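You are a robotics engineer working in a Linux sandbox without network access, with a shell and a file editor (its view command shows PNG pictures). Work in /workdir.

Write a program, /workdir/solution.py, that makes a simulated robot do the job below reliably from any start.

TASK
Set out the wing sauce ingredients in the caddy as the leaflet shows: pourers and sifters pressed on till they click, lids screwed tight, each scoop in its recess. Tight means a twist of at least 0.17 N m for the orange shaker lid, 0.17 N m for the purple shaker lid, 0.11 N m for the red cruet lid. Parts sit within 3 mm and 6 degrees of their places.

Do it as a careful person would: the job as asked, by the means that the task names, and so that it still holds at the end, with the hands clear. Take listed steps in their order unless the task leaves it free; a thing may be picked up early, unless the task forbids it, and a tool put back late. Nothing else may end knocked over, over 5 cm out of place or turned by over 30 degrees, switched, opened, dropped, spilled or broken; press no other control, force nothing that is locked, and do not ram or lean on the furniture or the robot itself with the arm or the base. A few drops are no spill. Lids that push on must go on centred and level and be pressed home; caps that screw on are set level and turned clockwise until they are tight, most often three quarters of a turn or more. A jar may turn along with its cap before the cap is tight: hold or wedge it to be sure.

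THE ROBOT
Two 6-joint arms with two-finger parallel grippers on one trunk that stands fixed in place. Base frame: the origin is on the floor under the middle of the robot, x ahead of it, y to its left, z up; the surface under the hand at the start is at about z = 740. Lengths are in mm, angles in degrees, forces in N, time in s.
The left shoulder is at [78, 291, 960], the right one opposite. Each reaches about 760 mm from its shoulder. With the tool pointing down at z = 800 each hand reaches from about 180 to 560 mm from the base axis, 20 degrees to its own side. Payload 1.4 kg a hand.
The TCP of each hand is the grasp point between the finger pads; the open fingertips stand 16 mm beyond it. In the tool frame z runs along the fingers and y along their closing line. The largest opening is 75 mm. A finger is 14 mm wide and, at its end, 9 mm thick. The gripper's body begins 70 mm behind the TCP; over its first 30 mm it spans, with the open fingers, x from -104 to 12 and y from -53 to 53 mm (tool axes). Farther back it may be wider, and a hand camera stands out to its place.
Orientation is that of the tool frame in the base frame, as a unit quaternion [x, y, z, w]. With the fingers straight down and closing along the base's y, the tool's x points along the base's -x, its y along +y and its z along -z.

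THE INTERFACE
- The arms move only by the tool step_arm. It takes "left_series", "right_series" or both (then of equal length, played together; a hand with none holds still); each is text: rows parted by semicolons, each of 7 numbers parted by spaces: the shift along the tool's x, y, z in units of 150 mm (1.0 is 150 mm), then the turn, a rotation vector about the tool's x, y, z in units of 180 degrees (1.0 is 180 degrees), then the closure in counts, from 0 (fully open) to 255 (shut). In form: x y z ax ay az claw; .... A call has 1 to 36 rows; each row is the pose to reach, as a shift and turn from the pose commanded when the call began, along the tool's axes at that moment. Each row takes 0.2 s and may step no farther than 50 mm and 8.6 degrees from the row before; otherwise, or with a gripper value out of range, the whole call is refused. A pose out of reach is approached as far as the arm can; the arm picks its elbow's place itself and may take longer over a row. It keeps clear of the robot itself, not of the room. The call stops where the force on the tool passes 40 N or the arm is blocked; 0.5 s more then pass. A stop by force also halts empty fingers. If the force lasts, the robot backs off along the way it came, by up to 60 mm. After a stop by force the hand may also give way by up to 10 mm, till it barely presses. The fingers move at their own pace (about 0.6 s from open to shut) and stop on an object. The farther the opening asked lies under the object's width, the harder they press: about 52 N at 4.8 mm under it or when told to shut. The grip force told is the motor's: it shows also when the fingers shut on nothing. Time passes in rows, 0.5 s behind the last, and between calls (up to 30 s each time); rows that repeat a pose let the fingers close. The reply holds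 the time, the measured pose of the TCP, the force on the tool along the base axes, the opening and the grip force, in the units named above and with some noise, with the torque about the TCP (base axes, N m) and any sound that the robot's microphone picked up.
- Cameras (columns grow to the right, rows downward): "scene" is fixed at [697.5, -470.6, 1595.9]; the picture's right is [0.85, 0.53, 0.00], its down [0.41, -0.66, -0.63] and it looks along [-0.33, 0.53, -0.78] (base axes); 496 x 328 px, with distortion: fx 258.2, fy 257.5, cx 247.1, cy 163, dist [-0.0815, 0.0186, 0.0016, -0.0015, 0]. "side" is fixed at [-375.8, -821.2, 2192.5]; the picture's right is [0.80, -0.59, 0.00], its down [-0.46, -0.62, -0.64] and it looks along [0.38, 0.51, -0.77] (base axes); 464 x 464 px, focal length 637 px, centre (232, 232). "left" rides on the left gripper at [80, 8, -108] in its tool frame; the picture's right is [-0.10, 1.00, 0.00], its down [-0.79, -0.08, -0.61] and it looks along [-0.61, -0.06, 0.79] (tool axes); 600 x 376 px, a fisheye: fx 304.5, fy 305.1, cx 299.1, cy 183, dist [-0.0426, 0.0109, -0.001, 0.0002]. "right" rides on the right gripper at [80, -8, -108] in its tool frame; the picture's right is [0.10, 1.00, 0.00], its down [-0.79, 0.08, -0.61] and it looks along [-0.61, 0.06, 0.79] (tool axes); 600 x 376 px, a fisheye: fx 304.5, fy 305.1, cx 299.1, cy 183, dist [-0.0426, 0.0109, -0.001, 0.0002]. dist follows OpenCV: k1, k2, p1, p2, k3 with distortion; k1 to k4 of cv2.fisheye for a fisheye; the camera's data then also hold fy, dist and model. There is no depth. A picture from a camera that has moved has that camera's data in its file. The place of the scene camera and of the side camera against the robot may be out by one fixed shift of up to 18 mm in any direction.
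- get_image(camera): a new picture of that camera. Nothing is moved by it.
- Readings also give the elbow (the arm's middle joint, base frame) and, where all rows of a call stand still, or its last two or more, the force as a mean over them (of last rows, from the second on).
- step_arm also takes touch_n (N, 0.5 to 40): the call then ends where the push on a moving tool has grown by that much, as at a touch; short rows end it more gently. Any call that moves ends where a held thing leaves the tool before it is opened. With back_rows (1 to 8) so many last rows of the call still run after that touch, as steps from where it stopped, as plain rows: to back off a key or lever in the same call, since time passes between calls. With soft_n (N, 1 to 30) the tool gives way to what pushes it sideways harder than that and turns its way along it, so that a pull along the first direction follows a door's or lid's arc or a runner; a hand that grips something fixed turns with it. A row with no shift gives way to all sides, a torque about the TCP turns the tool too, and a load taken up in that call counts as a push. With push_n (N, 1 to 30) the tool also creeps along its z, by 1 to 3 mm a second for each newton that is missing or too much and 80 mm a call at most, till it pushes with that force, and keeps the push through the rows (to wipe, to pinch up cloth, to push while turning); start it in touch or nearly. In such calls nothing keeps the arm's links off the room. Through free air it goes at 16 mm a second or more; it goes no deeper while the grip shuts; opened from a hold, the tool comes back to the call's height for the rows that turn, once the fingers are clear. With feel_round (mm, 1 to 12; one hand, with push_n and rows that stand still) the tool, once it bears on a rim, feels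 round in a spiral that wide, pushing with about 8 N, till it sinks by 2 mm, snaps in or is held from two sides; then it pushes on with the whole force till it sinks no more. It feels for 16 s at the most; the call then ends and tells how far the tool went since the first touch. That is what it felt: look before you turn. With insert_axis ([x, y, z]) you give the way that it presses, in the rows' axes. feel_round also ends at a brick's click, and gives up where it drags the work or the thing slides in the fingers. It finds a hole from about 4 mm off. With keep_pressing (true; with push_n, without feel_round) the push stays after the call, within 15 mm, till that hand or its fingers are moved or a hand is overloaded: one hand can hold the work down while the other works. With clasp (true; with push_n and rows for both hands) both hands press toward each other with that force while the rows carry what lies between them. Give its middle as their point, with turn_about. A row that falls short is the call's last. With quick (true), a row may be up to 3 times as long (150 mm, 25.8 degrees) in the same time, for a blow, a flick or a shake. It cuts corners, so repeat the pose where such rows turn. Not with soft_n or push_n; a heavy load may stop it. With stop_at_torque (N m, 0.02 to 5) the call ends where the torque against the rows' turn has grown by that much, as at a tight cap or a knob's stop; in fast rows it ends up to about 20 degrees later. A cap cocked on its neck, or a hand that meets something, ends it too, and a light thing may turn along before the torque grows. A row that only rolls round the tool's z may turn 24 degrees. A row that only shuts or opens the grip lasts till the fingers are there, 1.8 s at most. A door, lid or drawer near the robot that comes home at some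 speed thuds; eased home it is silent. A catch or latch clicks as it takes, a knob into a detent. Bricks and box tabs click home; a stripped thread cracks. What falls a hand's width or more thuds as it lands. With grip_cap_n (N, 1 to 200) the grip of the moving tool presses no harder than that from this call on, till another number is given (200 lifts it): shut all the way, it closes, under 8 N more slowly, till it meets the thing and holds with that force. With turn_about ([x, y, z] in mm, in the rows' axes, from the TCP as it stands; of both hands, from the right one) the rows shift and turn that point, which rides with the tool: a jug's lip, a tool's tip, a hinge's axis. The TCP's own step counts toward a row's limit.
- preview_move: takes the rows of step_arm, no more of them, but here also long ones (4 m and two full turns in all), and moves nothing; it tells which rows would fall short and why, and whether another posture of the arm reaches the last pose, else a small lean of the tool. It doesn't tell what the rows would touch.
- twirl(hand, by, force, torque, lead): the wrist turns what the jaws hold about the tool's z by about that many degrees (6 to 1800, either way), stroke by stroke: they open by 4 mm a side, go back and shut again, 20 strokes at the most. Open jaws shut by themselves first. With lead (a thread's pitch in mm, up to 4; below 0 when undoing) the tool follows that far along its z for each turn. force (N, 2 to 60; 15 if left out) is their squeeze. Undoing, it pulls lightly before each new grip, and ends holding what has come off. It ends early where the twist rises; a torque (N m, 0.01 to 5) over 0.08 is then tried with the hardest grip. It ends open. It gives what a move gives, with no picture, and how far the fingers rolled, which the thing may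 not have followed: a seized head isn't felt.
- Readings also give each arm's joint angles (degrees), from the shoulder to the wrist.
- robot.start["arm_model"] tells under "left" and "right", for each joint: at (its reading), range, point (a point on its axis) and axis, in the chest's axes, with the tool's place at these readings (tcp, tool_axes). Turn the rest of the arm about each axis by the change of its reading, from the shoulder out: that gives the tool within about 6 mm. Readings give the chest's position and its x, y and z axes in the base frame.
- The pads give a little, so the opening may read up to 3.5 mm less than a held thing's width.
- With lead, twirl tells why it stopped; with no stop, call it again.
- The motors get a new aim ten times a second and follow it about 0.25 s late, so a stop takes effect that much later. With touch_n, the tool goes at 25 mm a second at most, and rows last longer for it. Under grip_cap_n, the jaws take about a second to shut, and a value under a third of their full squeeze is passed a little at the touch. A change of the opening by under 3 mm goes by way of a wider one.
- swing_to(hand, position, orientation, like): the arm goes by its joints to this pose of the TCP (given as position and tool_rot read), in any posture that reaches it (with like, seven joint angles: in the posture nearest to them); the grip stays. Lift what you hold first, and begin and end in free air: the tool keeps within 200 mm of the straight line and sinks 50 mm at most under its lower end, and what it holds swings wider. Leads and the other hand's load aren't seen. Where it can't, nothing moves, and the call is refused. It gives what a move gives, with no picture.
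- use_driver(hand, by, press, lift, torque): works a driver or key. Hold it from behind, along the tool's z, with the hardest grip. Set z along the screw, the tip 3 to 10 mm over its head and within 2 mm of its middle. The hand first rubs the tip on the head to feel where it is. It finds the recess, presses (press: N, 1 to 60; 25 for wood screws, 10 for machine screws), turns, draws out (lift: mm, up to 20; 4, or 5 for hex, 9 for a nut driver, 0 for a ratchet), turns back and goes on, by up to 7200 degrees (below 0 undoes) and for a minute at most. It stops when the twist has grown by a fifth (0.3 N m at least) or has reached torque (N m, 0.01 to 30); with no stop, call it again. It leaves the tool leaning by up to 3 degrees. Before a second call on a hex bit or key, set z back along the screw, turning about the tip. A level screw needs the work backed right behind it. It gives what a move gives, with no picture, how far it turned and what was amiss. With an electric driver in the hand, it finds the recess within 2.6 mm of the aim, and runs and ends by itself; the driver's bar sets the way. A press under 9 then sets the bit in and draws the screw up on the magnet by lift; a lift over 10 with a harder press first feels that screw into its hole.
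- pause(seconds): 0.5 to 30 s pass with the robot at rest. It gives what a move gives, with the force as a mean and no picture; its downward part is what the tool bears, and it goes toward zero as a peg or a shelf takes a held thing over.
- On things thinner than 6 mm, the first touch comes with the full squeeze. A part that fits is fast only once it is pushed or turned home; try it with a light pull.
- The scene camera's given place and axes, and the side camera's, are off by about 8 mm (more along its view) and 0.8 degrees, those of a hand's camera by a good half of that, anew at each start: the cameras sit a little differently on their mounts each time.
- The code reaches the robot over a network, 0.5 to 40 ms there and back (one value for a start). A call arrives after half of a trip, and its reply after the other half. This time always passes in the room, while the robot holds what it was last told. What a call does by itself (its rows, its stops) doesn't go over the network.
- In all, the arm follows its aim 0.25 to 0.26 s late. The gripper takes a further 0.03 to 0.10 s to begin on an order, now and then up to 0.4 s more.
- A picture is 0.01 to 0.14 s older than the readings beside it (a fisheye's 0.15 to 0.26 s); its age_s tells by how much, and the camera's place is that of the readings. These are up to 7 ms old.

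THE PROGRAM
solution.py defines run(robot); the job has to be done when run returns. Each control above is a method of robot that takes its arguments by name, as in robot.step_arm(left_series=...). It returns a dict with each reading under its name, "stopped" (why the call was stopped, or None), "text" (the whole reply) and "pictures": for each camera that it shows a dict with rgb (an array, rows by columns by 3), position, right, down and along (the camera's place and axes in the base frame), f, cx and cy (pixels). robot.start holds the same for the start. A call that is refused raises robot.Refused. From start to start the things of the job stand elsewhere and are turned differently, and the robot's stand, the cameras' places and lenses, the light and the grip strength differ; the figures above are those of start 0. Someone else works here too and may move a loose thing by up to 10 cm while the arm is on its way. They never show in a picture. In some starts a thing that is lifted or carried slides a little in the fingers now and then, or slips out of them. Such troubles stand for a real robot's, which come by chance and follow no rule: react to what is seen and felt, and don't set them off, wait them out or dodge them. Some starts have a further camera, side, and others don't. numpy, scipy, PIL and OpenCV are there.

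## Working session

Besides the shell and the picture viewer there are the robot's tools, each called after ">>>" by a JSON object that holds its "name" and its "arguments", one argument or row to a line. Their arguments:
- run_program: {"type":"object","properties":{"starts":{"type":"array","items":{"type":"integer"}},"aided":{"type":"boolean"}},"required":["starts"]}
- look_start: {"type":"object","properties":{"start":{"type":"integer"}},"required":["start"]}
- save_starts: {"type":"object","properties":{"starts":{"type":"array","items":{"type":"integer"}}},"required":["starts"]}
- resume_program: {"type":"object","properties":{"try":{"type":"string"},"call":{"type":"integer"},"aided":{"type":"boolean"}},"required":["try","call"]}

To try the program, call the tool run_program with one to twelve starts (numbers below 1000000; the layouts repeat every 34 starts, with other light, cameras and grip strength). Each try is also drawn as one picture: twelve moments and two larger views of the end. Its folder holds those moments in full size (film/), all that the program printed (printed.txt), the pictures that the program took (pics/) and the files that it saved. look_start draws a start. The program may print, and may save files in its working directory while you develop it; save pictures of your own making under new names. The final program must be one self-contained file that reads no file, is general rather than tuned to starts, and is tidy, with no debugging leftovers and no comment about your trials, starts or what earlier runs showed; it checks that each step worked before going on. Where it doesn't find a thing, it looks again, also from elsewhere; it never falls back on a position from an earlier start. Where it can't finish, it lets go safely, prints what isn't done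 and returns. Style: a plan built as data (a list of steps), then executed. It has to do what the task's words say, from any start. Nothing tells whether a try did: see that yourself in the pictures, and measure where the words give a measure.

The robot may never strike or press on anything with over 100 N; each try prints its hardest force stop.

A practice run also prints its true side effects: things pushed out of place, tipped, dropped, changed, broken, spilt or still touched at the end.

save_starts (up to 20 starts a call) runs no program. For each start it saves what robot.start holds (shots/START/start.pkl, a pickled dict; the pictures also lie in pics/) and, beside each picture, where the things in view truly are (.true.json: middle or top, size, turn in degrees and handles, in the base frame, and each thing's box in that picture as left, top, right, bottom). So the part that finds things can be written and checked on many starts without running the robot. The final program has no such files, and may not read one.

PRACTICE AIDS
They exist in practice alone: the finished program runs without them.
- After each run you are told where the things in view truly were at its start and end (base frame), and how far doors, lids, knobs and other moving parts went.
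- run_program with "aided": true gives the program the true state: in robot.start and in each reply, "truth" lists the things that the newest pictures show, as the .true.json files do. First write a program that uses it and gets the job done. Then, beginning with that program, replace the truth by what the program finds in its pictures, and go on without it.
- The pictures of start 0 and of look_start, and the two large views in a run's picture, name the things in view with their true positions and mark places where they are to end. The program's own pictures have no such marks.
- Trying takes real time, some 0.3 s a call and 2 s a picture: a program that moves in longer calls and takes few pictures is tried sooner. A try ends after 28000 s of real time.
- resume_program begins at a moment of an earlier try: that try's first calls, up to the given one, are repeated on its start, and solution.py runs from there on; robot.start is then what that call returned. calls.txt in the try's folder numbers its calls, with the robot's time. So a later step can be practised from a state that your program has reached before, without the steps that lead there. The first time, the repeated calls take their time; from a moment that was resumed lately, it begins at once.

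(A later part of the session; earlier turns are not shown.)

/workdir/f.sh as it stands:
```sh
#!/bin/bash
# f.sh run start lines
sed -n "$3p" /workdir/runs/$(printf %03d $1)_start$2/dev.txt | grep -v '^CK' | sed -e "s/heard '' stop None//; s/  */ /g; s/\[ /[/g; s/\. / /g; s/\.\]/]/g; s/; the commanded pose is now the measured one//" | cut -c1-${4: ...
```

```bash
cd /workdir && cat dev/xf.py dev/d.py; cat mk.sh build.py
```

```text
import json,traceback,contextlib
R=None; CREW=None
def short(n): return n.replace('half ','h').replace('tablespoon','TB').replace('teaspoon','ts').replace(' scoop','').split()[0]
def N(): return R.base+len(R.log)
def say(*a): print(N(),*a,flush=True)
def tcaddy():
    c=R.truth.get('bamboo caddy'); return None if c is None else pose(rz(c['yaw']),[*c['centre'][:2],740])
def tin(n):
    """true frame in the caddy"""
    t=R.truth.get(n)
    if t is None or tcaddy() is None: return None
    F=inverse(tcaddy())@pose(rz(t['yaw']),[*t['centre'][:2],t['centre'][2]-t['size'][2]/2])
    return F@shift(0,t['size'][1]/2-t['size'][0]/2,0) if 'scoop' in n else F
def tstr(n):
    F=tin(n); return 'no truth' if F is None else f"true {F[:3,3].round(1)} yaw {yaw_of(F):.0f} tilt {R.truth[n]['tilt']}"
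def hook(owner,name):
    def deco(f):
        old=owner[name] if isinstance(owner,dict) else getattr(owner,name)
        new=lambda *a,**k: f(old,*a,**k)
        if isinstance(owner,dict): owner[name]=new
        else: setattr(owner,name,new)
    return deco
G=globals()
@hook(Track,'see')
def _(old,s,shot,base,hidden,doubt=None,turns=(0,)):
    before=s.frame; ok=old(s,shot,base,hidden,doubt,turns); ch=twist(inverse(before)@s.frame); F=inverse(CREW.room.caddy)@base@s.frame; T=tin(s.kind.name)
    shot.rec['fits'].append((s.kind.name,inverse(shot.camera)@base@s.frame,s.support,s.shown,ok,inverse(shot.camera)@base@before,R.truth.get(s.kind.name)))
    if doubt is not None or not ok or s.kind.name in CREW.room.seated:
        say(f'   see {short(s.kind.name)} {"ok" if ok else "NO"} sup {s.support:.2f} seen {s.shown:.2f} ch {ch.round(1)} lean {lean_of(F):.1f}',('' if T is None else f'err {(F-T)[:3,3].round(1)}'))
    return ok
@hook(Crew,'see_caddy')
def _(old,s,shot,hidden=None):
    b=inverse(shot.camera)@s.room.caddy; fit=old(s,shot,hidden)
    if fit is not None: shot.rec['fits'].append(('caddy',fit.frame,fit.support,fit.seen,True,b,R.truth.get('bamboo caddy'))); shot.rec['camera']=shot.camera
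    if s.surveyed:
        d=twist(inverse(s.room.caddy)@shot.camera@b) if fit else 0
        say('   caddy',('--' if fit is None else f'sup {fit.support:.2f} seen {fit.seen:.2f} surprise {fit.surprise:.1f} d {d.round(1)}'))
    return fit
@hook(G,'take')
def _(old,crew,name,hand,leaving):
    say('take',short(name),hand); r=old(crew,name,hand,leaving); a=crew.arm
    say('  taken stance',stance_of(hand,a.tool).round(0),'open',a.opening,'in hand',crew.held.frame[:3,3].round(1),'F',a.force.round(1),tstr(name)); return r
@hook(G,'close_on')
def _(old,crew,track,tool_at,rise,width):
    try: return old(crew,track,tool_at,rise,width)
    finally: a=crew.arm; say('  closed off',(apply(a.tool,GRIP_POINT)-apply(tool_at(track.frame),GRIP_POINT)).round(1),'opening',a.opening,'/',width,'F',a.force.round(1))
def _pl(name):
    @hook(Placing,name)
    def _(old,s,*a):
        try: return old(s,*a)
        finally: say(f'  {name} off {twist(inverse(s.room.caddy@s.seat)@s.arm.tool@s.held.frame).round(1)} push {s.arm.push:.1f} heard {s.arm.heard!r} stop {s.arm.stop}',stance_of(s.arm.hand,s.arm.tool)[3:].round(0) if name=='approach' else '',tstr(s.held.kind.name))
for _n in ('approach','descend','tap','press','let_go'): _pl(_n)
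@hook(Arm,'stir')
def _(old,a,*b): say('  STIR',b[2:]); return old(a,*b)
@hook(Arm,'bear')
def _(old,a,tool,push,*b,**k):
    r=old(a,tool,push,*b,**k); R.extra.append(('bear',N(),R.tag,a.hand,tool,a.tool,push,a.force,a.moment,a.heard,a.stop,a.opening)); return r
@hook(G,'leave')
def _(old,crew,step,placing):
    r=old(crew,step,placing); say('  left',np.round(r,1),tstr(step.name),'seat',placing.seat[:3,3].round(1)); return r
@hook(G,'check_seat')
def _(old,crew,shot,name,seat):
    r=old(crew,shot,name,seat); say('  check_seat',short(name),np.round(r[0],1)); return r
@hook(G,'tighten')
def _(old,crew,step):
    n=len(R.extra); checkpoint(R,'tighten '+step.name,(crew,LEFT))
    try: return old(crew,step)
    finally:
        B=[e for e in R.extra[n:] if isinstance(e,tuple) and e[0]=='bear' and e[6]==2]
        say('  twists',' '.join(f'{heading_of(e[5]):.0f}:{e[8][2]:.2f}' for e in B),tstr(step.name))
@hook(G,'persist')
def _(old,crew,action,step,tries):
    R.tag=step.name; n=N(); t=time.process_time()
    if action is not bring_forward: checkpoint(R,'before '+step.name,(crew,LEFT))
    r=old(crew,action,step,tries)
    if N()>n: say('STEP',action.__name__,step.name,r,N()-n,'calls cpu %.0f'%(time.process_time()-t)); R.save()
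    if step.name in CFG.get('stop',()) and action is not bring_forward: raise SystemExit
    return r
@hook(Crew,'survey')
def _(old,s):
    old(s); R.extra.append(('state',s.calibration.state,dict(s.calibration.mount)))
    say('survey',s.calibration.state[-3:].round(0),'trays',len(s.room.trays),'leaf',s.room.leaflet is not None,' '.join(f'{short(n)}:'+('MISSING' if n not in s.room.loose else '?' if tin(n) is None else '%.0f'%norm((inverse(s.room.caddy)@s.room.loose[n]-tin(n))[:2,3])) for n in KINDS),'cpu %.0f'%time.process_time())
    checkpoint(R,'survey',(s,LEFT))
def watch(o,t):
    n=t['name']; d=np.array(t['centre'])-o['centre']
    if CREW is not None and CREW.held is not None and CREW.held.kind.name==n: return
    if norm(d)>3.5 or abs(t['tilt']-o['tilt'])>4 or (n=='bamboo caddy' and norm(d)>1.5): say('  !! MOVED',short(n),d,'to',t['centre'],'yaw',o['yaw'],t['yaw'],'tilt',o['tilt'],t['tilt'])
@hook(Arm,'send')
def _(old,a,rows):
    if N()>CFG.get('calls',1500): raise SystemExit
    r=old(a,rows); h=CREW and CREW.held
    if h and a is CREW.arm: R.extra.append(('held',N(),h.kind.name,a.tool,h.frame,R.truth.get(h.kind.name),a.opening,CREW.room.caddy))
    if not r: say('  STOP',a.stop,'F',a.force.round(1),stance_of(a.hand,a.tool).round(0))
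    return r
CFG=json.load(open('/workdir/dev/cfg.json'))
def run(robot):
    global R,CREW,LEFT
    R=robot=Recorder(robot); R.watch=watch; resumed=robot.start['clock']>1
    try:
        if resumed:
            CREW,LEFT=restore(robot,CFG['ck']); pass
            for a in CREW.arms.values():
                j=a.joints; a.read(robot.start); a.command=a.command+a.joints-j; cover_gripper(a.lens,CREW.calibration.mount[a.hand]); say('resumed',a.hand,(a.joints-j).round(1))
        else: keep_lens(robot); CREW,LEFT=Crew(robot),list(PLAN)
        with open('dev.txt','w') as f, contextlib.redirect_stdout(f): carry_out(robot,CREW,LEFT)
    except SystemExit: pass
    except Exception: traceback.print_exc(file=sys.stdout)
    finally:
        robot.save()
        for n,F in seats_of(PLAN).items():
            T=tin(n)
            if T is not None and n not in [s.name for s in LEFT]: print(short(n),*(T-F)[:3,3].round().astype(int),'y%.0f'%wrap(yaw_of(T),KINDS[n].period or 1),'t%d'%R.truth[n]['tilt'],end='|')
        print('\n'+''.join(l[:110]+'\n' for l in open('dev.txt').read().splitlines() if l[:1].isalpha() and not l.startswith('CK'))[-700:],end='')
        print('LEFT',[short(s.name) for s in LEFT],'calls',N(),'cpu %.0f'%time.process_time())
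import sys,pickle,time,glob; sys.path[:0]=['/workdir','/workdir/tools','/workdir/dev']
from lib import *; from mont import mont
np.set_printoptions(precision=2,suppress=True,linewidth=170)
def folder(run,start='*'): return sorted(glob.glob(f'/workdir/runs/{run:03d}_start{start}'))[0]
def records(run,start='*'):
    f=folder(run,start); L=pickle.load(open(f+'/log.pkl','rb'))
    for e in L['extra']:
        if isinstance(e,dict): e['folder']=f
    return L
def mkshot(e):
    C=e['camera']; rgb=cv2.imread(f"{e['folder']}/sh/{e['call']}.png")[...,::-1]
    S=Shot(dict(rgb=rgb,f=e['focal'][0],fy=e['focal'][1],cx=e['centre'][0],cy=e['centre'][1],dist=e['dist'],right=C[:3,0],down=C[:3,1],along=C[:3,2],position=C[:3,3]),e['hand'],e['opening'])
    S.joints,S.play,S.tag,S.rec,S.bamboo=e['joints'],e['play'],e['tag'],e,e.get('bamboo')
    cover_gripper(S,e['mount']); return S
def load(run,start='*',tag=None):
    L=records(run,start); cal=Calibration()
    for e in L['extra']:
        if isinstance(e,tuple) and e[0]=='state': cal.state,cal.mount=e[1],e[2]
    return [mkshot(e) for e in L['extra'] if isinstance(e,dict) and (tag is None or e['tag']==tag)],cal,L
def gam(rgb,g=0.75): return (255*(np.clip(rgb,0,255)/255)**g).astype(np.uint8)
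def crop(S,at,half=45,k=4,edges=None,frame=None,g=0.75):
    """pinhole view toward `at`, upright, +-half mm, k px/mm"""
    eye=S.camera[:3,3]; z=unit(at-eye); x=unit(np.cross(z,UP)+1e-6); y=np.cross(z,x); t=(np.arange(int(2*half*k))+.5)/k-half
    im=gam(sample(S.rgb,S.pixels(at+t[None,:,None]*x+t[:,None,None]*y),cv2.INTER_CUBIC),g)
    if edges is not None:
        P=apply(frame,edges.places)-eye; P=P/(P@z)[:,None]*norm(at-eye)
        for u,v in zip(P@x,P@y): cv2.circle(im,(int((u+half)*k),int((v+half)*k)),1 if k>2.5 else 0,(0,255,0),-1)
    return im
def draw(shot,items,k=1,g=0.8):
    im=cv2.resize(gam(shot.rgb,g),None,fx=k,fy=k,interpolation=cv2.INTER_CUBIC)
    for model,frame,*col in items:
        if frame is None: continue
        for u in shot.project(apply(frame,model(inverse(frame)[:3,3]).places)): cv2.circle(im,(int((u[0]+.5)*k),int((u[1]+.5)*k)),0 if k<2 else 1,col[0] if col else (0,255,0),-1)
    return im
def frames(s,cal):
    from layouts import truth
    T=truth(s%34); c=T['bamboo caddy']; G=cal.caddy@inverse(pose(rz(c['yaw']),[*c['centre'][:2],740])); F={}
    for n,t in T.items():
        if n not in KINDS: continue
        F[n]=G@pose(rz(t['yaw']),[*t['centre'][:2],t['centre'][2]-t['size'][2]/2])
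        if 'scoop' in n: F[n]=F[n]@shift(0,t['size'][1]/2-t['size'][0]/2,0)
    return F
def recs(run,start='*'): return {e['call']:e for e in records(run,start)['extra'] if isinstance(e,dict)}
def showfit(e,name,half=40,k=4,both=True,g=0.6):
    S=mkshot(e); f=[x for x in e['fits'] if x[0]==name][-1]; F=S.camera@f[1]; K=KINDS[name]
    at=apply(F,[0,-35 if K.family=='scoop' else 0,K.top*(0.6 if K.family=='bottle' else .5)]); E=K.edges(inverse(f[1])[:3,3])
    a=crop(S,at,half,k,None,None,g); b=crop(S,at,half,k,E,F,g); cv2.putText(b,f"{e['call']} {f[2]:.2f}",(4,14),0,.5,(255,255,0),1)
    return [a,b] if both else [b]
def save(ims,cols,name='a'):
    h,w=ims[0].shape[:2]; ims=[cv2.resize(i,(w,h)) for i in ims]; ims+=[np.zeros_like(ims[0])]*(-len(ims)%cols)
    cv2.imwrite(f'/workdir/view/{name}.png',np.vstack([np.hstack(ims[i:i+cols]) for i in range(0,len(ims),cols)])[...,::-1])
def true_frame(e,name,caddy=None):
    """true pose (my base frame) of a thing at a record, mapped through the caddy"""
    f=[x for x in e['fits'] if x[0]==name][-1]; t=f[6]
    if t is None: return None
    F=pose(rz(t['yaw']),[*t['centre'][:2],(t['centre'][2]-t['size'][2]/2+t['foot_top_z'][0])/2 if 'foot_top_z' in t else t['centre'][2]-t['size'][2]/2])
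    if 'scoop' in name: F=F@shift(0,t['size'][1]/2-t['size'][0]/2,0)
    return caddy@F
def gauge(run,start='*'):
    L=records(run,start); st=[e for e in L['extra'] if isinstance(e,tuple) and e[0]=='state'][0][1]; c=L['truth']['bamboo caddy']
    return Calibration._caddy(st)@inverse(pose(rz(c['yaw']),[*c['centre'][:2],740])),pose(rz(c['yaw']),[*c['centre'][:2],740])
def load_ck(run,start,call):
    """(crew,left,truth) of a checkpoint, offline"""
    import types,lib
    m=types.ModuleType('solmod'); m.__dict__.update(vars(lib)); sys.modules['solmod']=m; f=folder(run,start); first=pickle.load(open(f+'/ck/lens.pkl','rb'))
    class U(pickle.Unpickler):
        def persistent_load(s,p):
            if p=='robot': return None
            if p[0]=='kind': return KINDS[p[1]]
            if p[0]=='step': return replace(next(x for x in PLAN if x.name==p[1]),stage=p[2])
            S=Shot(first[p[1]],p[1]); cover_gripper(S,nominal_mount(p[1])); return S
    (crew,left),truth=U(open(f'{f}/ck/{call}.pkl','rb')).load()
    for k,v in dict(fast=set(),missed=[]).items(): crew.room.__dict__.setdefault(k,v)
    return crew,left,truth
def last_ck(run,start,call): return max(c for c in (int(x.split('/')[-1][:-4]) for x in glob.glob(folder(run,start)+'/ck/[0-9]*.pkl')) if c<=call)
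def tool_at_call(L,crew,hand,c):
    r=L['log'][c-1][2]; return crew.calibration.tool(hand,joints_for(hand,pose(Rotation.from_quat(r[hand+'_tool_rot']).as_matrix(),r[hand+'_position'])),0),r
def nearest(room,T,opening,skip=(),k=4):
    balls=hand_balls(opening); out=[]
    items=[('floor%d'%i,x) for i,x in enumerate(room.floors())]+[('rim',x) for x in room.rims()]+[('card',room.card()),('step',(room.caddy,CADDY_BLOCKS[1]))]+[(n,(F,b)) for n,F in room.frames(skip).items() for b in KINDS[n].solids]
    for n,(F,b) in items:
        d=b.distance(apply(inverse(F)@T,balls[:,:3]))-balls[:,3]; out.append((round(d.min(),1),n[:12],balls[d.argmin()].round().tolist()))
    return sorted(out)[:k]
def why(room,name,F=None,top=6):
    F=room.frames()[name] if F is None else F; H=holds_on(room,name); skip=[name]+room.stack(F); out=[]
    for hand in SIDE:
        T=F@H.tools; reach=reach_margin(room.calibration,hand,np.array([T,raised(T,50)])).min(0)
        for i in np.where(reach>-8)[0]:
            op=H.openings[i]; balls=hand_balls(op,TIP_BALLS-[0,5.5,0,0])
            g=float(clearance(hand,T[i],balls,room.walls(skip),25.)); fl=float(clearance(hand,T[i],balls[balls[:,2]<3.5],room.floors(),25.)); b=float(body_clearance(room.calibration,hand,np.array([lifted(T[i],u) for u in (0,32,55)]),op).min())
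            out.append((min(g-1,fl+1,b-2,reach[i]+3.5),hand,stance_of(hand,T[i]).round(0),H.points[i],reach[i],g,fl,b,T[i],op))
    for o in sorted(out,key=lambda o:-o[0])[:top]: print('%.1f'%o[0],o[1],o[2],o[3],'reach %.1f gap %.1f floor %.1f body %.1f'%o[4:8],[(float(a),b,c) for a,b,c in nearest(room,o[8],o[9],skip,3) if 'floor' not in b][:1])
def plan_view(room,centre,half=150,s=3,tools=(),name='/workdir/tmp/plan.png'):
    img=np.full((2*half*s,2*half*s,3),255,np.uint8)
    def px(P): return np.c_[(centre[1]-P[:,1]+half)*s,(centre[0]-P[:,0]+half)*s].astype(np.int32)
    for F,b in room.obstacles()+[(pose(),PLATE)]:
        if b.width<1500: cv2.polylines(img,[px(apply(F,b.outline(200)[0]))],True,(0,0,0),1)
    for n,F in room.frames().items(): cv2.putText(img,n[:12],tuple(px(F[None,:3,3])[0].tolist()),0,.4,(200,0,0))
    for T,op in tools:
        B=hand_balls(op); P=apply(T,B[:,:3])
        for p,b in zip(px(P),B): cv2.circle(img,tuple(p.tolist()),int(b[3]*s),(0,0,255) if b[2]>0 else (0,160,0),1)
    if name: cv2.imwrite(name,img)
    return img
#!/bin/bash
cd /workdir; cat dev/x_common.py dev/$1.py > /tmp/extra.py; python3 build.py /tmp/extra.py; python3 -c "import ast;ast.parse(open('/workdir/solution.py').read())"
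import glob,sys
def build(extra=None,out='solution.py'):
    s=''.join(open(f).read().rstrip('\n')+'\n\n\n' for f in sorted(glob.glob('/workdir/src/*.py'))).rstrip('\n')+'\n'
    open('/workdir/lib.py','w').write(s)
    if extra: s+='\n\n'+open(extra).read()
    if out: open('/workdir/'+out,'w').write(s)
if __name__=='__main__':
    if len(sys.argv)>1 and sys.argv[1]=='lib': build(out=None)
    else: build(sys.argv[1] if len(sys.argv)>1 else None)
```

```bash
cd /workdir && sed -n 85,141p src/02_shapes.py; cat dev/stats.py; grep -h "twists" runs/03[47]_start*/dev.txt | awk '{n=0; t=0; prev=""; for(i=3;i<=NF;i++){ if ($i ~ /^-?[0-9]+:/){split($i,a,":"); if(prev!="" && a[1]<prev) t+=prev-a[1]; else t+=12; prev=a[1]; last=a[2]}}; printf "%d(%s) ", t, last}'; echo
```

```text
# The caddy's frame: origin under its middle, x along the row of wells, y toward the wells.
DECK_Z, RIM_Z, STEP_Y, WELL_Y, LABEL_Y, BOWL_Y, FOOT_Y = 18.0, 33.8, 40.0, 74.2, 31.3, -1.8, -95.8
COLUMNS = (-125.9, -63.9, -2.9, 63.1, 129.1)
CADDY_BLOCKS = (Block(324, 220, 0, 0, DECK_Z), Block(324, 70, 0, 0, RIM_Z, y=75))
WELLS = tuple(square(side, corner, 0, RIM_Z, x=x, y=WELL_Y) for x, side, corner in
              zip(COLUMNS, (43.6, 48.7, 43.9, 52.7, 46.8), (21.8, 24.35, 7, 7, 7)))
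LABELS = tuple(Block(56.6, 13.8, 0, 0, DECK_Z, x=x, y=LABEL_Y) for x in COLUMNS)
LABEL_STEPS = ((-1, -0.3, 0.5), (-1, -0.2, 0), (-0.5, -1, -0.5), (-1, -0.9, 0.3), (-0.5, -1, -0.5))
RECESSES = tuple(disc(size, 0, DECK_Z, x=x, y=y) for x, bowl in zip(COLUMNS[1:], (33.4, 24.5, 29.2, 40.8))
                 for size, y in ((bowl, BOWL_Y), (12.0, FOOT_Y)))
DARKER = (-1, -1, -0.6)


def caddy_edges(eye):
    parts = [label.rim(28, step) for label, step in zip(LABELS, LABEL_STEPS)]
    parts += [well.rim(28, DARKER) for well in WELLS]
    parts += [recess.rim(18 if recess.width > 20 else 10, DARKER) for recess in RECESSES]
    deck = CADDY_BLOCKS[0].rim(90, weight=0.5)
    parts += [deck[deck.places[:, 1] < STEP_Y], CADDY_BLOCKS[1].rim(70, weight=0.5)]
    edges = Edges.join(parts)
    return edges[(edges.places[:, 2] > DECK_Z) | ~CADDY_BLOCKS[1].crosses(eye, edges.places, 0.7)]


# A finger's outline in the tool's frame, y counted outward from its pad.
FINGER_FRONT = np.array([[6.5, 2.3, 15.45], [7.05, 6.45, -10.7], [7.5, 23.15, -52.45]])
FINGER_BACK = np.array([[-7.0, 0, 15.5], [-17.7, 0, 3.3], [-52.9, 1.7, -40.0]])
FINGER_ROOT = np.array([[9, 0, -62], [9, 25, -62], [-70, 0, -62], [-70, 25, -62], [-20, 23, -48]])


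def on_finger(points, side, opening):
    return (points + [-0.5, opening / 2, -3.4]) * [1, side, 1]


def finger_edges(opening):
    parts = []
    for side in (-1, 1):
        front, back = on_finger(FINGER_FRONT, side, opening), on_finger(FINGER_BACK, side, opening)
        for line, count, inward in ((front[:2], 12, -side), (front[1:], 14, -side), (back[:2], 5, side),
                                    (back[1:], 17, side)):
            places = line[0] + np.linspace(0.1, 0.8 if inward == side else 0.9, count)[:, None] * (line[1] - line[0])
            parts.append(Edges.of(places, unit(line[1] - line[0]), (0, inward, 0), (-1, -1, -1)))
        tip = on_finger(np.array([[7.0, 0.7, 15.7]]), side, opening)
        parts.append(Edges.of(tip, (0, 1, 0), (0, 0, -1), (-1, -1, -1), 4.0))
    return Edges.join(parts)


def gripper_hulls(opening):
    """Corner points of the convex pieces of the gripper that its camera sees."""
    front, back = FINGER_FRONT, FINGER_BACK
    pieces = [np.vstack([front[:2], back[:2], [[7, 0, 16], [7, 0, -11], [-29, 0, -11]]]),
              np.vstack([front[1:], back[2:], FINGER_ROOT, [[7, 0, -11], [-29, 0, -11]]])]
    hulls = [on_finger(piece, side, opening) for piece in pieces for side in (-1, 1)]
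    bar = np.array([[x, y, z] for x in (9, -20) for y in (-40, 25) for z in (-60, -70)])
    body = np.array([[x, y, z] for x in (12, -60) for y in (-54, 54) for z in (-70, -95)])
    return hulls + [on_finger(bar, -1, opening), body]

import re,glob,sys,numpy as np
from collections import defaultdict
def placements(runs):
    for f in sorted(sum([glob.glob(f'/workdir/runs/{r:03d}_start*/dev.txt') for r in runs],[])):
        cur=None; name=None; errs={}
        for l in open(f):
            w=l.split()
            if len(w)>2 and w[1]=='take': name=w[2]; hand=w[3]
            m=re.match(r'\d+\s+see (\S+) (ok|NO) .*err \[(.*)\]',l)
            if m: errs[m[1]]=np.array(m[3].split(),float)
            m=re.match(r'(\d+)\s+approach off \[(.*?)\].*stop \S+.* \[\s*(\S+)\s+(\S+)\s*\] (true|no)',l)
            if m:
                if cur: yield cur
                cur=dict(run=f.split('/')[-2],call=int(m[1]),name=name,hand=hand,head=float(m[3]),tilt=float(m[4]),h=float(m[2].split()[2]),err=errs.get(name),taps=0,stirs=0,fail=False,seat=float(m[2].split()[2])>12.5)
            if cur and len(w)>1 and w[1]=='tap': cur['taps']+=1
            if cur and len(w)>1 and w[1]=='STIR': cur['stirs']+=1
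            if cur and 'does not' in l: cur['fail']=True
        if cur: yield cur
if __name__=='__main__':
    P=[p for p in placements(map(int,sys.argv[1:])) if p['seat']]
    fam=lambda n:'bottle' if n in('soy','vinegar','ginger','garlic','maple') else 'pourer' if n in('blue','beige') else 'sifter' if n in('yellow','white') else 'lid' if n in('red','orange','purple') else 'scoop'
    G=defaultdict(list)
    for p in P: G[fam(p['name']),0 if p['tilt']<24 else 1 if p['tilt']<43 else 2].append(p)
    for k in sorted(G):
        g=G[k]; E=np.array([p['err'] for p in g if p['err'] is not None]).reshape(-1,3)
        print(k,len(g),'xy err med %.1f p90 %.1f z mean %.1f sd %.1f'%(np.median(np.hypot(*E[:,:2].T)),np.percentile(np.hypot(*E[:,:2].T),90),E[:,2].mean(),E[:,2].std()),'direct',sum(p['stirs']==0 for p in g),'stir',sum(p['stirs']>0 and p['taps']==0 for p in g),'taps',sorted(p['taps'] for p in g if p['taps']),'fail',sum(p['fail'] for p in g))
    for p in P:
        if p['taps']>8 or p['fail']: print(p['run'],p['call'],p['name'],p['hand'],p['head'],p['tilt'],p['err'],p['taps'],p['fail'])
460(0.57) 461(0.50) 459(0.34) 460(0.54) 458(0.38) 466(0.63) 463(0.73) 493(0.29) 100(0.03) 376(0.55) 465(0.59) 463(0.27) 461(0.51) 200(0.12) 268(0.54) 459(0.44) 471(0.53) 463(0.52) 462(0.67) 463(0.63) 463(0.54) 464(0.42) 467(0.51) 464(0.84) 460(0.52) 462(0.78) 461(0.50) 496(0.47) 460(0.60) 452(0.55) 464(0.53) 459(0.56) 460(0.29) 462(0.66) 462(0.58) 478(0.57) 465(0.53) 0(0.53) 455(0.38) 452(0.40) 463(0.51) 464(0.56) 463(0.65) 468(0.56) 479(0.71) 463(0.49) 462(0.56) 454(0.32) 472(0.55) 456(0.53) 464(0.36) 462(0.60) 471(0.59) 465(1.02) 470(0.48) 464(0.44) 467(0.60) 0(0.60) 0(0.60) 0(0.60) 0(0.60) 460(0.58) 459(0.51) 468(0.43) 462(0.73) 466(0.45) 459(0.50) 465(0.48) 459(0.49) 463(0.47) 
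```

```bash
cd /workdir && grep -nE "^[a-z].*: |STOP|MOVED|STEP" runs/037_start79/dev.txt | cut -c1-170 | tail -32
```

```text
23:121 STEP set_in ginger shaker True 35 calls cpu 9
43:153 STEP set_in soy cruet True 32 calls cpu 6
64:187 STEP set_in garlic shaker True 34 calls cpu 9
84:220 STEP set_in vinegar cruet True 33 calls cpu 8
104:255 STEP set_in maple cruet True 35 calls cpu 7
142:318 STEP press_on blue pourer True 63 calls cpu 52
147:beige pourer: it is not where it was
148:beige pourer: it is nowhere in sight
149:beige pourer: no hand can bring it there
150:435 STEP press_on beige pourer False 117 calls cpu 57
174:471 STEP press_on yellow sifter True 36 calls cpu 6
200:511 STEP press_on white sifter True 40 calls cpu 5
243:637 STEP screw_on purple shaker lid True 126 calls cpu 6
272:742 STEP screw_on red cruet lid True 105 calls cpu 8
302:864 STEP screw_on orange shaker lid True 122 calls cpu 10
323:893 STEP set_in half tablespoon scoop True 29 calls cpu 9
343:925 STEP set_in half teaspoon scoop True 32 calls cpu 8
402:teaspoon scoop: it does not go in
465:teaspoon scoop: it does not go in
491:1119 STEP set_in teaspoon scoop True 194 calls cpu 32
511:1150 STEP set_in tablespoon scoop True 31 calls cpu 8
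531:beige pourer: no hand can bring it there
532:beige pourer: no hand can bring it there
533:1158 STEP press_on beige pourer False 1 calls cpu 1
```

```bash
cd /workdir && ./f.sh 37 79 344,362 190; echo ...; ./f.sh 37 79 398,425 190; echo ...; ./f.sh 37 79 462,491 190; grep -h "twists" runs/03[47]_start*/dev.txt | awk 'NF<14' | cut -c1-200
```

```text
925 take ts left
930 caddy sup 0.72 seen 0.42 surprise 0.8 d [-0.3 0.1 0.4 0 0 -0 ]
930 see ts ok sup 0.70 seen 0.96 ch [-0.1 0.1 0.4 -0.2 1.3 -0.2] lean 1.3 err [-0.1 0.4 0.4]
934 see ts ok sup 0.70 seen 0.94 ch [-0.2 -0.9 1.2 -0.6 0.4 -0.1] lean 1.8 err [-0.3 -0.5 1.7]
939 closed off [-0.1 0.4 -0.8] opening 12.6 / 13.0 F [0.1 0.1 0.4]
941 see ts ok sup 0.65 seen 0.32 ch [0 -0.5 -0.4 -0 0.1 -0.5] lean 2.0 err [-1.2 -0.7 1.8]
942 taken stance [258 -125 803 65 -1] open 12.6 in hand [-75.5 0.2 22.8] F [-0.2 0.3 -0.2] true [297.7 3.7 38 ] yaw 0 tilt 1
945 caddy sup 0.80 seen 0.43 surprise 0.7 d [0.2 -0 -0.2 -0 -0 -0 ]
945 see ts ok sup 0.77 seen 0.30 ch [0 -1.3 0.7 -2 -0.1 -0 ] lean 1.6 err [-0.4 0.5 2.6]
948 caddy sup 0.81 seen 0.37 surprise 0.5 d [-0 0.3 0.2 0 -0 0 ]
948 see ts ok sup 0.71 seen 0.30 ch [0 -1 0.6 -0.1 -0 -0 ] lean 0.3 err [-1 -0.7 4.2]
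948 approach off [0.7 -1.3 16.2 -0.2 -0.2 -0 ] push 0.1 [45 2] true [64.8 -2.4 25 ] yaw 0 tilt 3
954 descend off [-0.4 -0.8 5.9 -0.2 0.1 -0.1] push 6.7 true [63.8 -1.4 15 ] yaw 0 tilt 3
954 STIR (4.5, 0, 1.0)
956 tap off [-0.3 -1.3 5.8 -0.1 0.1 -0.1] push 5.5 true [62 -1.4 15 ] yaw 1 tilt 3
957 tap off [-0.5 0.2 6.3 0.2 -0.2 0.1] push 5.0 true [64.1 -2.4 15 ] yaw 1 tilt 3
958 tap off [-1.2 -1.8 5.4 -0.2 0.2 -0.1] push 4.9 true [64.8 -2.4 15 ] yaw 0 tilt 3
959 tap off [0.4 -0.3 6 0.1 -0.2 -0.2] push 6.0 true [62 -1.4 15 ] yaw 1 tilt 3

...
997 tap off [2.8 -0.4 5.6 -0.1 -0.6 -0.2] push 4.5 true [60.1 -2.5 14 ] yaw 1 tilt 3
998 tap off [-3.2 1 5.9 0.1 0.9 -0.3] push 6.3 true [63.8 -3.4 14 ] yaw 0 tilt 2
998 STIR (4.5, 0, 1.0)
1000 tap off [1.1 2.1 6.4 0.5 -0 -0.2] push 4.8 true [60.1 -3.5 15 ] yaw 1 tilt 2
teaspoon scoop: it does not go in
1004 caddy sup 0.71 seen 0.42 surprise 0.7 d [0 -0.2 -0 -0 0 0 ]
1004 see ts ok sup 0.73 seen 0.31 ch [0.1 -0.4 -0.4 -0 0 -0 ] lean 1.7 err [0.9 -2 5.1]
1007 caddy sup 0.70 seen 0.36 surprise 0.7 d [-0 -0.1 -0 -0 0 -0 ]
1007 see ts ok sup 0.77 seen 0.31 ch [-0 -0.2 -0.3 -0.1 -0 0 ] lean 1.7 err [0.3 -2.2 4.6]
1007 approach off [-0.7 0.2 11 0.2 0 0.1] push -0.1 [65 2] true [296 4.7 12 ] yaw 1 tilt 1
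1010 descend off [0.4 -0.2 2.9 -0.1 -0 -0.1] push 2.5 true [297 4.7 5 ] yaw 1 tilt 1
1012 let_go off [0 -0 3.3 0 -0.1 0.1] push 0.3 true [297 4.7 4 ] yaw 1 tilt 0
1013 take ts right
1017 caddy sup 0.73 seen 0.61 surprise 0.8 d [-0.2 0.4 0.9 0.1 0.1 -0 ]
1017 see ts ok sup 0.70 seen 0.87 ch [0.3 1.8 1.4 -0.7 1.1 0.1] lean 1.7 err [0.2 -0.9 1.3]
1021 see ts ok sup 0.64 seen 0.92 ch [-0.8 -0.2 0.2 0.1 0.5 -0 ] lean 2.0 err [-0.6 -1 1.5]
1024 closed off [-0.9 -0.5 -1.3] opening 12.8 / 13.0 F [0.5 0.2 0.2]
1026 see ts ok sup 0.74 seen 0.33 ch [0.3 0.1 0.4 -0.1 0.1 -0.1] lean 2.3 err [0.6 -1.3 2 ]
1027 taken stance [259 -125 803 -41 -1] open 12.8 in hand [-76.9 -0.1 21.2] F [-0.4 0 -0.6] true [297 4.7 38 ] yaw 1 tilt 0
1030 caddy sup 0.85 seen 0.40 surprise 0.5 d [0.2 -0.3 -0.3 -0 -0 -0 ]
1030 see ts ok sup 0.75 seen 0.34 ch [0.2 0.1 0.2 -0.1 0.2 -0.1] lean 0.5 err [0.9 -0.4 3.1]
1033 caddy sup 0.84 seen 0.30 surprise 0.5 d [0.2 -0.1 -0 -0 -0 0 ]
1033 see ts ok sup 0.77 seen 0.33 ch [0.1 0 0.2 -0.1 0.1 -0.1] lean 0.2 err [0.9 -0.7 2.8]
1033 approach off [0.6 -0.3 16.8 -0.1 0.2 -0.4] push 0.1 [-65 0] true [62.8 -1.4 27 ] yaw 0 tilt 2
1036 descend off [-0.4 -0 4.6 0 0 0 ] push 2.6 true [62.1 -2.4 14 ] yaw 1 tilt 3
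1036 STIR (4.5, 0, 1.0)
1038 tap off [-0.6 0.1 3.8 -0.1 0 0.1] push 3.3 true [61 -1.4 14 ] yaw 1 tilt 3
1039 tap off [-0.2 0.1 4.2 -0.1 0 0 ] push 2.8 true [62.1 -3.4 14 ] yaw 1 tilt 3

...
1076 tap off [-3.8 1.8 4.8 0.3 0.8 0 ] push 2.6 true [63.1 -3.4 14 ] yaw 1 tilt 2
1076 STIR (4.5, 0, 1.0)
1078 tap off [2 2 4.5 0.1 0 -0.3] push 2.5 true [61.8 -4.4 14 ] yaw 0 tilt 2
teaspoon scoop: it does not go in
1082 caddy sup 0.75 seen 0.61 surprise 0.8 d [-0.2 -0.1 0.2 -0 0 0 ]
1082 see ts ok sup 0.72 seen 0.34 ch [0.1 -0.1 -0.1 -0 0 -0.1] lean 2.1 err [1.1 -1.9 3.1]
1085 caddy sup 0.71 seen 0.55 surprise 0.7 d [-0.1 0.2 0.3 0 0 -0 ]
1085 see ts ok sup 0.75 seen 0.34 ch [0.1 -0.1 -0 -0 0 -0.1] lean 2.1 err [1 -1.7 2.8]
1085 approach off [-0.8 0 11.3 0.3 0.3 -0 ] push 0.2 [-41 -1] true [294.9 5.6 14 ] yaw 1 tilt 0
1088 descend off [-0.3 -0.1 0.8 0 -0 -0 ] push 4.6 true [296 4.7 4 ] yaw 1 tilt 1
1090 let_go off [0.1 -0.6 0.4 -0.1 -0 0.1] push 0.5 true [296 4.7 4 ] yaw 1 tilt 0
1091 take ts left
1095 caddy sup 0.72 seen 0.43 surprise 0.8 d [0.2 0.4 0.1 0 -0 -0 ]
1095 see ts ok sup 0.70 seen 0.95 ch [0.5 1 1.3 0.5 1.1 0.1] lean 1.4 err [0.7 -0.2 1.3]
1099 see ts ok sup 0.72 seen 0.95 ch [0.2 -0.2 0.5 0.1 0.6 -0.2] lean 1.9 err [0.9 -0.4 1.8]
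1101 closed off [-0.4 1 -1.5] opening 12.7 / 13.0 F [0.6 -1.1 0.3]
1103 see ts ok sup 0.61 seen 0.31 ch [0.1 -0.2 -0.1 -0 0.1 -0.5] lean 2.0 err [0.5 -1.2 2 ]
1104 taken stance [259 -122 800 65 -1] open 12.7 in hand [-76.1 0.2 21.6] F [0.2 -0.2 -0.5] true [294.7 4.6 36 ] yaw 0 tilt 0
1107 caddy sup 0.79 seen 0.43 surprise 0.4 d [-0.2 -0.5 -0.2 -0.1 0 0 ]
1107 see ts ok sup 0.71 seen 0.32 ch [-0.3 -0.1 -0 0 -0.1 0.1] lean 0.2 err [0.1 0.6 1.7]
1110 caddy sup 0.82 seen 0.36 surprise 1.0 d [0.4 0.1 0.1 0 -0 -0.1]
1110 see ts ok sup 0.73 seen 0.34 ch [-0.3 -0 -0 0 -0.1 0.1] lean 0.2 err [-0.2 1.4 1.3]
1110 approach off [0.7 0.8 16.3 0.2 -0.2 0.3] push 0.2 [45 0] true [64.1 -2.4 28 ] yaw 1 tilt 2
1114 descend off [-0.1 -0.9 0.9 -0.1 0 -0.1] push 5.3 true [62.8 -3.4 13 ] yaw 0 tilt 2
1116 let_go off [0.1 0.7 1 -0 0.2 0.1] push 0.3 true [63.8 -2.4 13 ] yaw 0 tilt 0
1119 caddy sup 0.83 seen 0.41 surprise 0.7 d [-0.2 0 -0.1 -0 0 0 ]
1119 see ts ok sup 0.71 seen 0.81 ch [0.8 0.8 0.3 -0 0 0 ] lean 0.0 err [0.1 1.4 0.3]
1119 check_seat ts 1.2
1119 left 1.2 true [63.8 -2.4 13 ] yaw 0 tilt 0 seat [63.1 -1.8 13 ]
1119 STEP set_in teaspoon scoop True 194 calls cpu 32

716   twists  true [-2.  73.7 28. ] yaw -134 tilt 36
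867   twists  true [-3.6 75.2 88. ] yaw 12 tilt 0
868   twists  true [-3.6 75.2 88. ] yaw 12 tilt 0
1012   twists  true [-3.6 75.2 88. ] yaw 12 tilt 0
1013   twists  true [-3.6 75.2 88. ] yaw 12 tilt 0
```

```bash
cd /workdir && cat src/01_vision.py | sed -n 95,259p; sed -n 1,84p src/02_shapes.py
```

```text
@dataclass
class Fit:
    """A model's pose in the camera's frame and how well the picture bears it out."""
    frame: np.ndarray
    information: np.ndarray
    support: float
    seen: float
    surprise: float


def edge_pixels(shot, edges, frame):
    """Pixels of the edge points, their inward normals and how they move with the model's twist."""
    uv = shot.project(apply(frame, edges.places))
    tangent = shot.project(apply(frame, edges.places + 0.01 * edges.along)) - uv
    inward = shot.project(apply(frame, edges.places + 0.01 * edges.inward)) - uv
    normal = unit(tangent[:, ::-1] * [1, -1])
    normal *= np.where((normal * inward).sum(1) < 0, -1, 1)[:, None]
    moved = shot.project(apply(frame @ from_twist(0.01 * np.eye(6)), edges.places))
    return uv, normal, (moved - uv).transpose(1, 2, 0) / 0.01


def edge_strength(shot, blur, uv, normal, step):
    """How strongly the picture shows each edge (last but one axis of uv) at these pixels."""
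    by_column, by_row = (sample(slope, uv) for slope in slopes(shot, blur))
    nx, ny = normal[:, :1].astype(np.float32), normal[:, 1:].astype(np.float32)
    across, along = by_column * nx + by_row * ny, by_row * nx - by_column * ny
    size = np.sqrt(np.einsum("...k,...k->...", across, across))
    strength = np.where(step.any(1), np.einsum("...nk,nk->...n", across, step.astype(np.float32)), size)
    return np.maximum(strength - 0.5 * np.sqrt(np.einsum("...k,...k->...", along, along)), 0)


def nearest_edges(shot, uv, normal, step, reach):
    """Offsets along the normals to the best edge within reach, and the strengths there."""
    offsets = np.arange(-reach - 0.5, reach + 0.51, 0.5)
    strength = edge_strength(shot, 0.7, uv + offsets[:, None, None] * normal, normal, step)
    before, here, after = strength[:-2], strength[1:-1], strength[2:]
    peak = (here >= before) & (here > after)
    merit = peak * here / (here + EDGE_STRENGTH) * np.exp(-0.7 * (offsets[1:-1, None] / reach) ** 2)
    best, index = merit.argmax(0), np.arange(len(uv))
    found = merit[best, index] > 0
    offsets = offsets[1:-1][best]
    low, middle, high = edge_strength(shot, 0.7, uv + (offsets + [[-1], [0], [1]])[..., None] * normal, normal, step)
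    fine = np.clip(0.5 * (low - high) / np.minimum(low - 2 * middle + high, -1e-6), -0.5, 0.5)
    return offsets + fine, here[best, index] * found


EDGE_STRENGTH = 0.06


def search(shot, edges, frame, root, rng):
    """The twist, within the spread whose root is given, that lays the edges best on the picture's."""
    edges = edges[::1 + len(edges) // 160]
    uv, normal, motion = edge_pixels(shot, edges, frame)
    motion = (motion @ root).astype(np.float32)
    across = np.einsum("nd,ndk->nk", normal, motion)
    if np.sqrt((across ** 2).sum(1).mean()) < 0.7:
        return np.zeros(6)
    mean, spread, best = np.zeros(6), 1.2 * np.eye(6), np.zeros(6)
    for count in (1500, 700, 500, 400, 300):
        pixels = np.sqrt(((across @ spread) ** 2).sum(1).mean())
        blur = 0.7 if pixels < 3 else 1.5 if pixels < 9 else 2.5
        tries = np.vstack([best, mean + rng.standard_normal((count, 6)) @ spread.T]).astype(np.float32)
        at = (tries @ motion.reshape(-1, 6).T).reshape(len(tries), -1, 2) + uv.astype(np.float32)
        strength = edge_strength(shot, blur, at, normal, edges.step)
        shown = np.where(sample(shot.clear, at, cv2.INTER_NEAREST), strength / (strength + EDGE_STRENGTH), 0.25)
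        merit = shown @ edges.weight / edges.weight.sum() - 0.004 * (tries ** 2).sum(1)
        order = np.argsort(-merit)[:count // 25]
        best, mean = tries[order[0]], tries[order[:6]].mean(0)
        spread = np.linalg.cholesky(np.cov(tries[order].T) + 0.1 * spread @ spread.T)
        if pixels < 0.8:
            break
    return root @ best


def locate(shot, model, frame, sigma, hidden=None):
    """Fits a model, expected at frame (camera's frame) within sigma, to the edges in a picture.

    sigma holds six deviations (shift and turn in the model's axes) or their covariance. model
    gives its edges as seen from an eye; hidden tells which points (camera's frame) are covered.
    """
    covariance = np.diag(np.square(sigma)) if np.ndim(sigma) == 1 else sigma
    prior, root, expected = np.linalg.inv(covariance), np.linalg.cholesky(covariance), frame

    def in_view(at):
        edges = model(inverse(at)[:3, 3])
        points = apply(at, edges.places)
        clear = sample(shot.clear, shot.project(points), cv2.INTER_NEAREST) > 0
        if hidden is not None:
            clear &= ~hidden(points)
        return edges[clear], edges.weight[clear].sum() / max(edges.weight.sum(), 1e-9)

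    for stage, reach in enumerate((None, 2.5, 2.0, 1.5, 1.5)):
        edges, seen = in_view(frame)
        if len(edges) < 10:
            return Fit(expected, np.zeros((6, 6)), 0.0, 0.0, 0.0)
        if reach is None:
            frame = frame @ from_twist(search(shot, edges, frame, root, np.random.default_rng(stage)))
            continue
        uv, normal, motion = edge_pixels(shot, edges, frame)
        slope = np.einsum("nd,ndk->nk", normal, motion)
        offset, strength = nearest_edges(shot, uv, normal, edges.step, reach)
        trust = strength / (strength + EDGE_STRENGTH)
        away, change = twist(inverse(expected) @ frame), np.zeros(6)
        for scale in (reach / 2, 0.7, 0.5, 0.5):
            weight = 2.0 * edges.weight * trust ** 2 / (1 + ((offset - slope @ change) / scale) ** 2)
            information = slope.T @ (slope * weight[:, None])
            change = np.linalg.solve(information + prior, slope.T @ (weight * offset) - prior @ away)
        frame = frame @ from_twist(change)
    agrees = np.minimum(2 * trust, 1) * np.exp(-0.5 * ((offset - slope @ change) / 0.8) ** 2)
    away = twist(inverse(expected) @ frame)
    return Fit(frame, information, float(agrees @ edges.weight / edges.weight.sum()), float(seen),
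               float(np.sqrt(away @ prior @ away)))


class Grid:
    """A level raster over the table; its rows go with x, its columns with y."""

    def __init__(self, low, high, pitch):
        self.low, self.pitch = np.array(low, float), pitch
        self.shape = tuple(next_fast_len(int(size)) * 4 for size in np.ceil((high - self.low) / pitch / 4))
        self.xy = self.low + pitch * np.stack(np.indices(self.shape), -1)

    def view(self, shot, height):
        """The picture as it lies on the plane at this height, and where it shows that plane."""
        coarse = self.xy[::4, ::4] + 1.5 * self.pitch
        uv = shot.pixels(np.concatenate([coarse, np.full(coarse.shape[:2] + (1,), height)], -1))
        uv = cv2.resize(uv.astype(np.float32), self.shape[::-1])
        return cv2.remap(shot.rgb, uv, None, cv2.INTER_LINEAR), cv2.remap(shot.clear, uv, None, cv2.INTER_NEAREST)

    def peaks(self, score, apart, count):
        """Cells of the highest scores, each the best within some distance."""
        size = 2 * int(apart / self.pitch) + 1
        cells = np.argwhere((score >= cv2.dilate(score, np.ones((size, size), np.uint8))) & (score > 0))
        return [tuple(cell) for cell in cells[np.argsort(-score[tuple(cells.T)])[:count]]]


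def edge_field(colours, clear, blur):
    """Edges as complex numbers: twice their direction, and a size that saturates."""
    soft, total = cv2.GaussianBlur(colours, (0, 0), 0.7), np.ones((1, 3))
    level = cv2.GaussianBlur(cv2.transform(colours, total / 3), (0, 0), 2) + 25
    down, across = cv2.Sobel(soft, cv2.CV_32F, 0, 1), cv2.Sobel(soft, cv2.CV_32F, 1, 0)
    real, imaginary = cv2.transform(down * down - across * across, total), cv2.transform(2 * down * across, total)
    scale = cv2.erode(clear, np.ones((5, 5), np.uint8)) / (np.hypot(real, imaginary) + (8 * EDGE_STRENGTH * level) ** 2)
    return cv2.GaussianBlur(real * scale, (0, 0), blur) + 1j * cv2.GaussianBlur(imaginary * scale, (0, 0), blur)


def sweep(shot, edges, grid, height, yaws, blur, count, favour=1.0):
    """The likeliest (score, frame) for a model of level edges that stands on a plane."""
    levels = np.unique(edges.places[:, 2])
    spectra = [fft2(edge_field(*grid.view(shot, height + level), blur)) for level in levels]
    scores = []
    for yaw in yaws:
        cells = np.round(edges.places @ rz(yaw).T / grid.pitch).astype(int)[:, :2] % grid.shape
        inward = edges.inward @ rz(yaw).T
        phase, total = edges.weight * (inward[:, 0] + 1j * inward[:, 1]) ** 2, 0
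        for level, spectrum in zip(levels, spectra):
            pattern, chosen = np.zeros(grid.shape, np.complex64), edges.places[:, 2] == level
            np.add.at(pattern, tuple(cells[chosen].T), phase[chosen])
            total = total + spectrum * fft2(pattern).conj()
        scores.append(ifft2(total).real / edges.weight.sum())
    score, turned = np.max(scores, 0) * favour, np.argmax(scores, 0)
    return [(score[cell], pose(rz(yaws[turned[cell]]), np.r_[grid.xy[cell], height]))
            for cell in grid.peaks(score, 12, count)]
# ---------------------------------------------------------------------------- shapes


@dataclass(frozen=True)
class Block:
    """An upright prism with rounded corners; its foot is narrower all round by taper. With a wall, it is hollow."""
    width: float
    depth: float
    corner: float
    low: float
    high: float
    x: float = 0.0
    y: float = 0.0
    taper: float = 0.0
    wall: float = 0.0

    def distance(self, points):
        """Signed distance of points from the block."""
        height = points[..., 2]
        over_x = np.abs(points[..., 0] - self.x) - self.width / 2 + self.corner
        over_y = np.abs(points[..., 1] - self.y) - self.depth / 2 + self.corner
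        side = np.hypot(np.maximum(over_x, 0), np.maximum(over_y, 0)) - self.corner
        side += np.minimum(np.maximum(over_x, over_y), 0)
        if self.taper:
            side += self.taper * np.clip((self.high - height) / (self.high - self.low), 0, 1)
        if self.wall:
            side = np.abs(side + self.wall / 2) - self.wall / 2
        level = np.maximum(self.low - height, height - self.high)
        return np.hypot(np.maximum(side, 0), np.maximum(level, 0)) + np.minimum(np.maximum(side, level), 0)

    def outline(self, count):
        """Points spread evenly round the top face, and their outward normals."""
        a, b = self.width / 2 - self.corner, self.depth / 2 - self.corner
        arc = np.pi / 2 * self.corner + 1e-6
        marks = np.cumsum([0, 2 * b, arc, 2 * a, arc, 2 * b, arc, 2 * a, arc]) + 1e-9 * np.arange(9)
        way = (np.arange(count) + 0.5) / count * marks[-1]
        angle = np.interp(way, marks, np.pi / 2 * np.array([0, 0, 1, 1, 2, 2, 3, 3, 4]))
        normal = np.stack([np.cos(angle), np.sin(angle), 0 * angle], -1)
        core = np.stack([np.interp(way, marks, a * np.array([1, 1, 1, -1, -1, -1, -1, 1, 1])) + self.x,
                         np.interp(way, marks, b * np.array([-1, 1, 1, 1, 1, -1, -1, -1, -1])) + self.y,
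                         np.full(count, self.high)], -1)
        return core + self.corner * normal, normal

    def rim(self, count, step=(0, 0, 0), weight=1.0):
        places, normal = self.outline(count)
        return Edges.of(places, np.cross(UP, normal), -normal, step, weight)

    def foot(self, count, eye, step=(0, 0, 0), weight=1.0):
        """The part of the lower edge that faces the eye."""
        places, normal = self.outline(count)
        places = places - self.taper * normal - (self.high - self.low) * UP
        return Edges.of(places, np.cross(UP, normal), -normal, step, weight)[self.facing(count, eye) > 0]

    def facing(self, count, eye):
        places, normal = self.outline(count)
        return ((eye - places) * (normal - UP * self.taper / (self.high - self.low))).sum(1)

    def limbs(self, count, eye, step=(0, 0, 0), weight=1.0):
        """The upright edges of the silhouette."""
        places, normal = self.outline(120)
        facing = self.facing(120, eye) > 0
        turning = np.flatnonzero(facing != np.roll(facing, 1))
        down = -self.taper * normal[turning] - (self.high - self.low) * UP
        part = np.linspace(0.12, 0.88, count)[:, None, None]
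        return Edges.of((places[turning] + part * down).reshape(-1, 3), np.tile(unit(down), (count, 1)),
                        np.tile(-normal[turning], (count, 1)), step, weight)

    def crosses(self, eye, points, margin=0.0, beyond=False):
        """Whether the block lies between the eye and each point (or on the ray behind it)."""
        way = points - eye
        rise = np.where(np.abs(way[:, 2]) < 1e-6, 1e-6, way[:, 2])
        ends = (np.array([[self.low - margin], [self.high + margin]]) - eye[2]) / rise
        near, far = np.clip(np.sort(ends, 0), *((1, 3) if beyond else (0, 1)))
        part = near + np.linspace(0.02, 0.98, 10)[:, None] * (far - near)
        return (far > near) & (self.distance(eye + part[..., None] * way).min(0) < margin)


def disc(diameter, low, high, **more):
    return Block(diameter, diameter, diameter / 2, low, high, **more)


def square(side, corner, low, high, **more):
    return Block(side, side, corner, low, high, **more)
```

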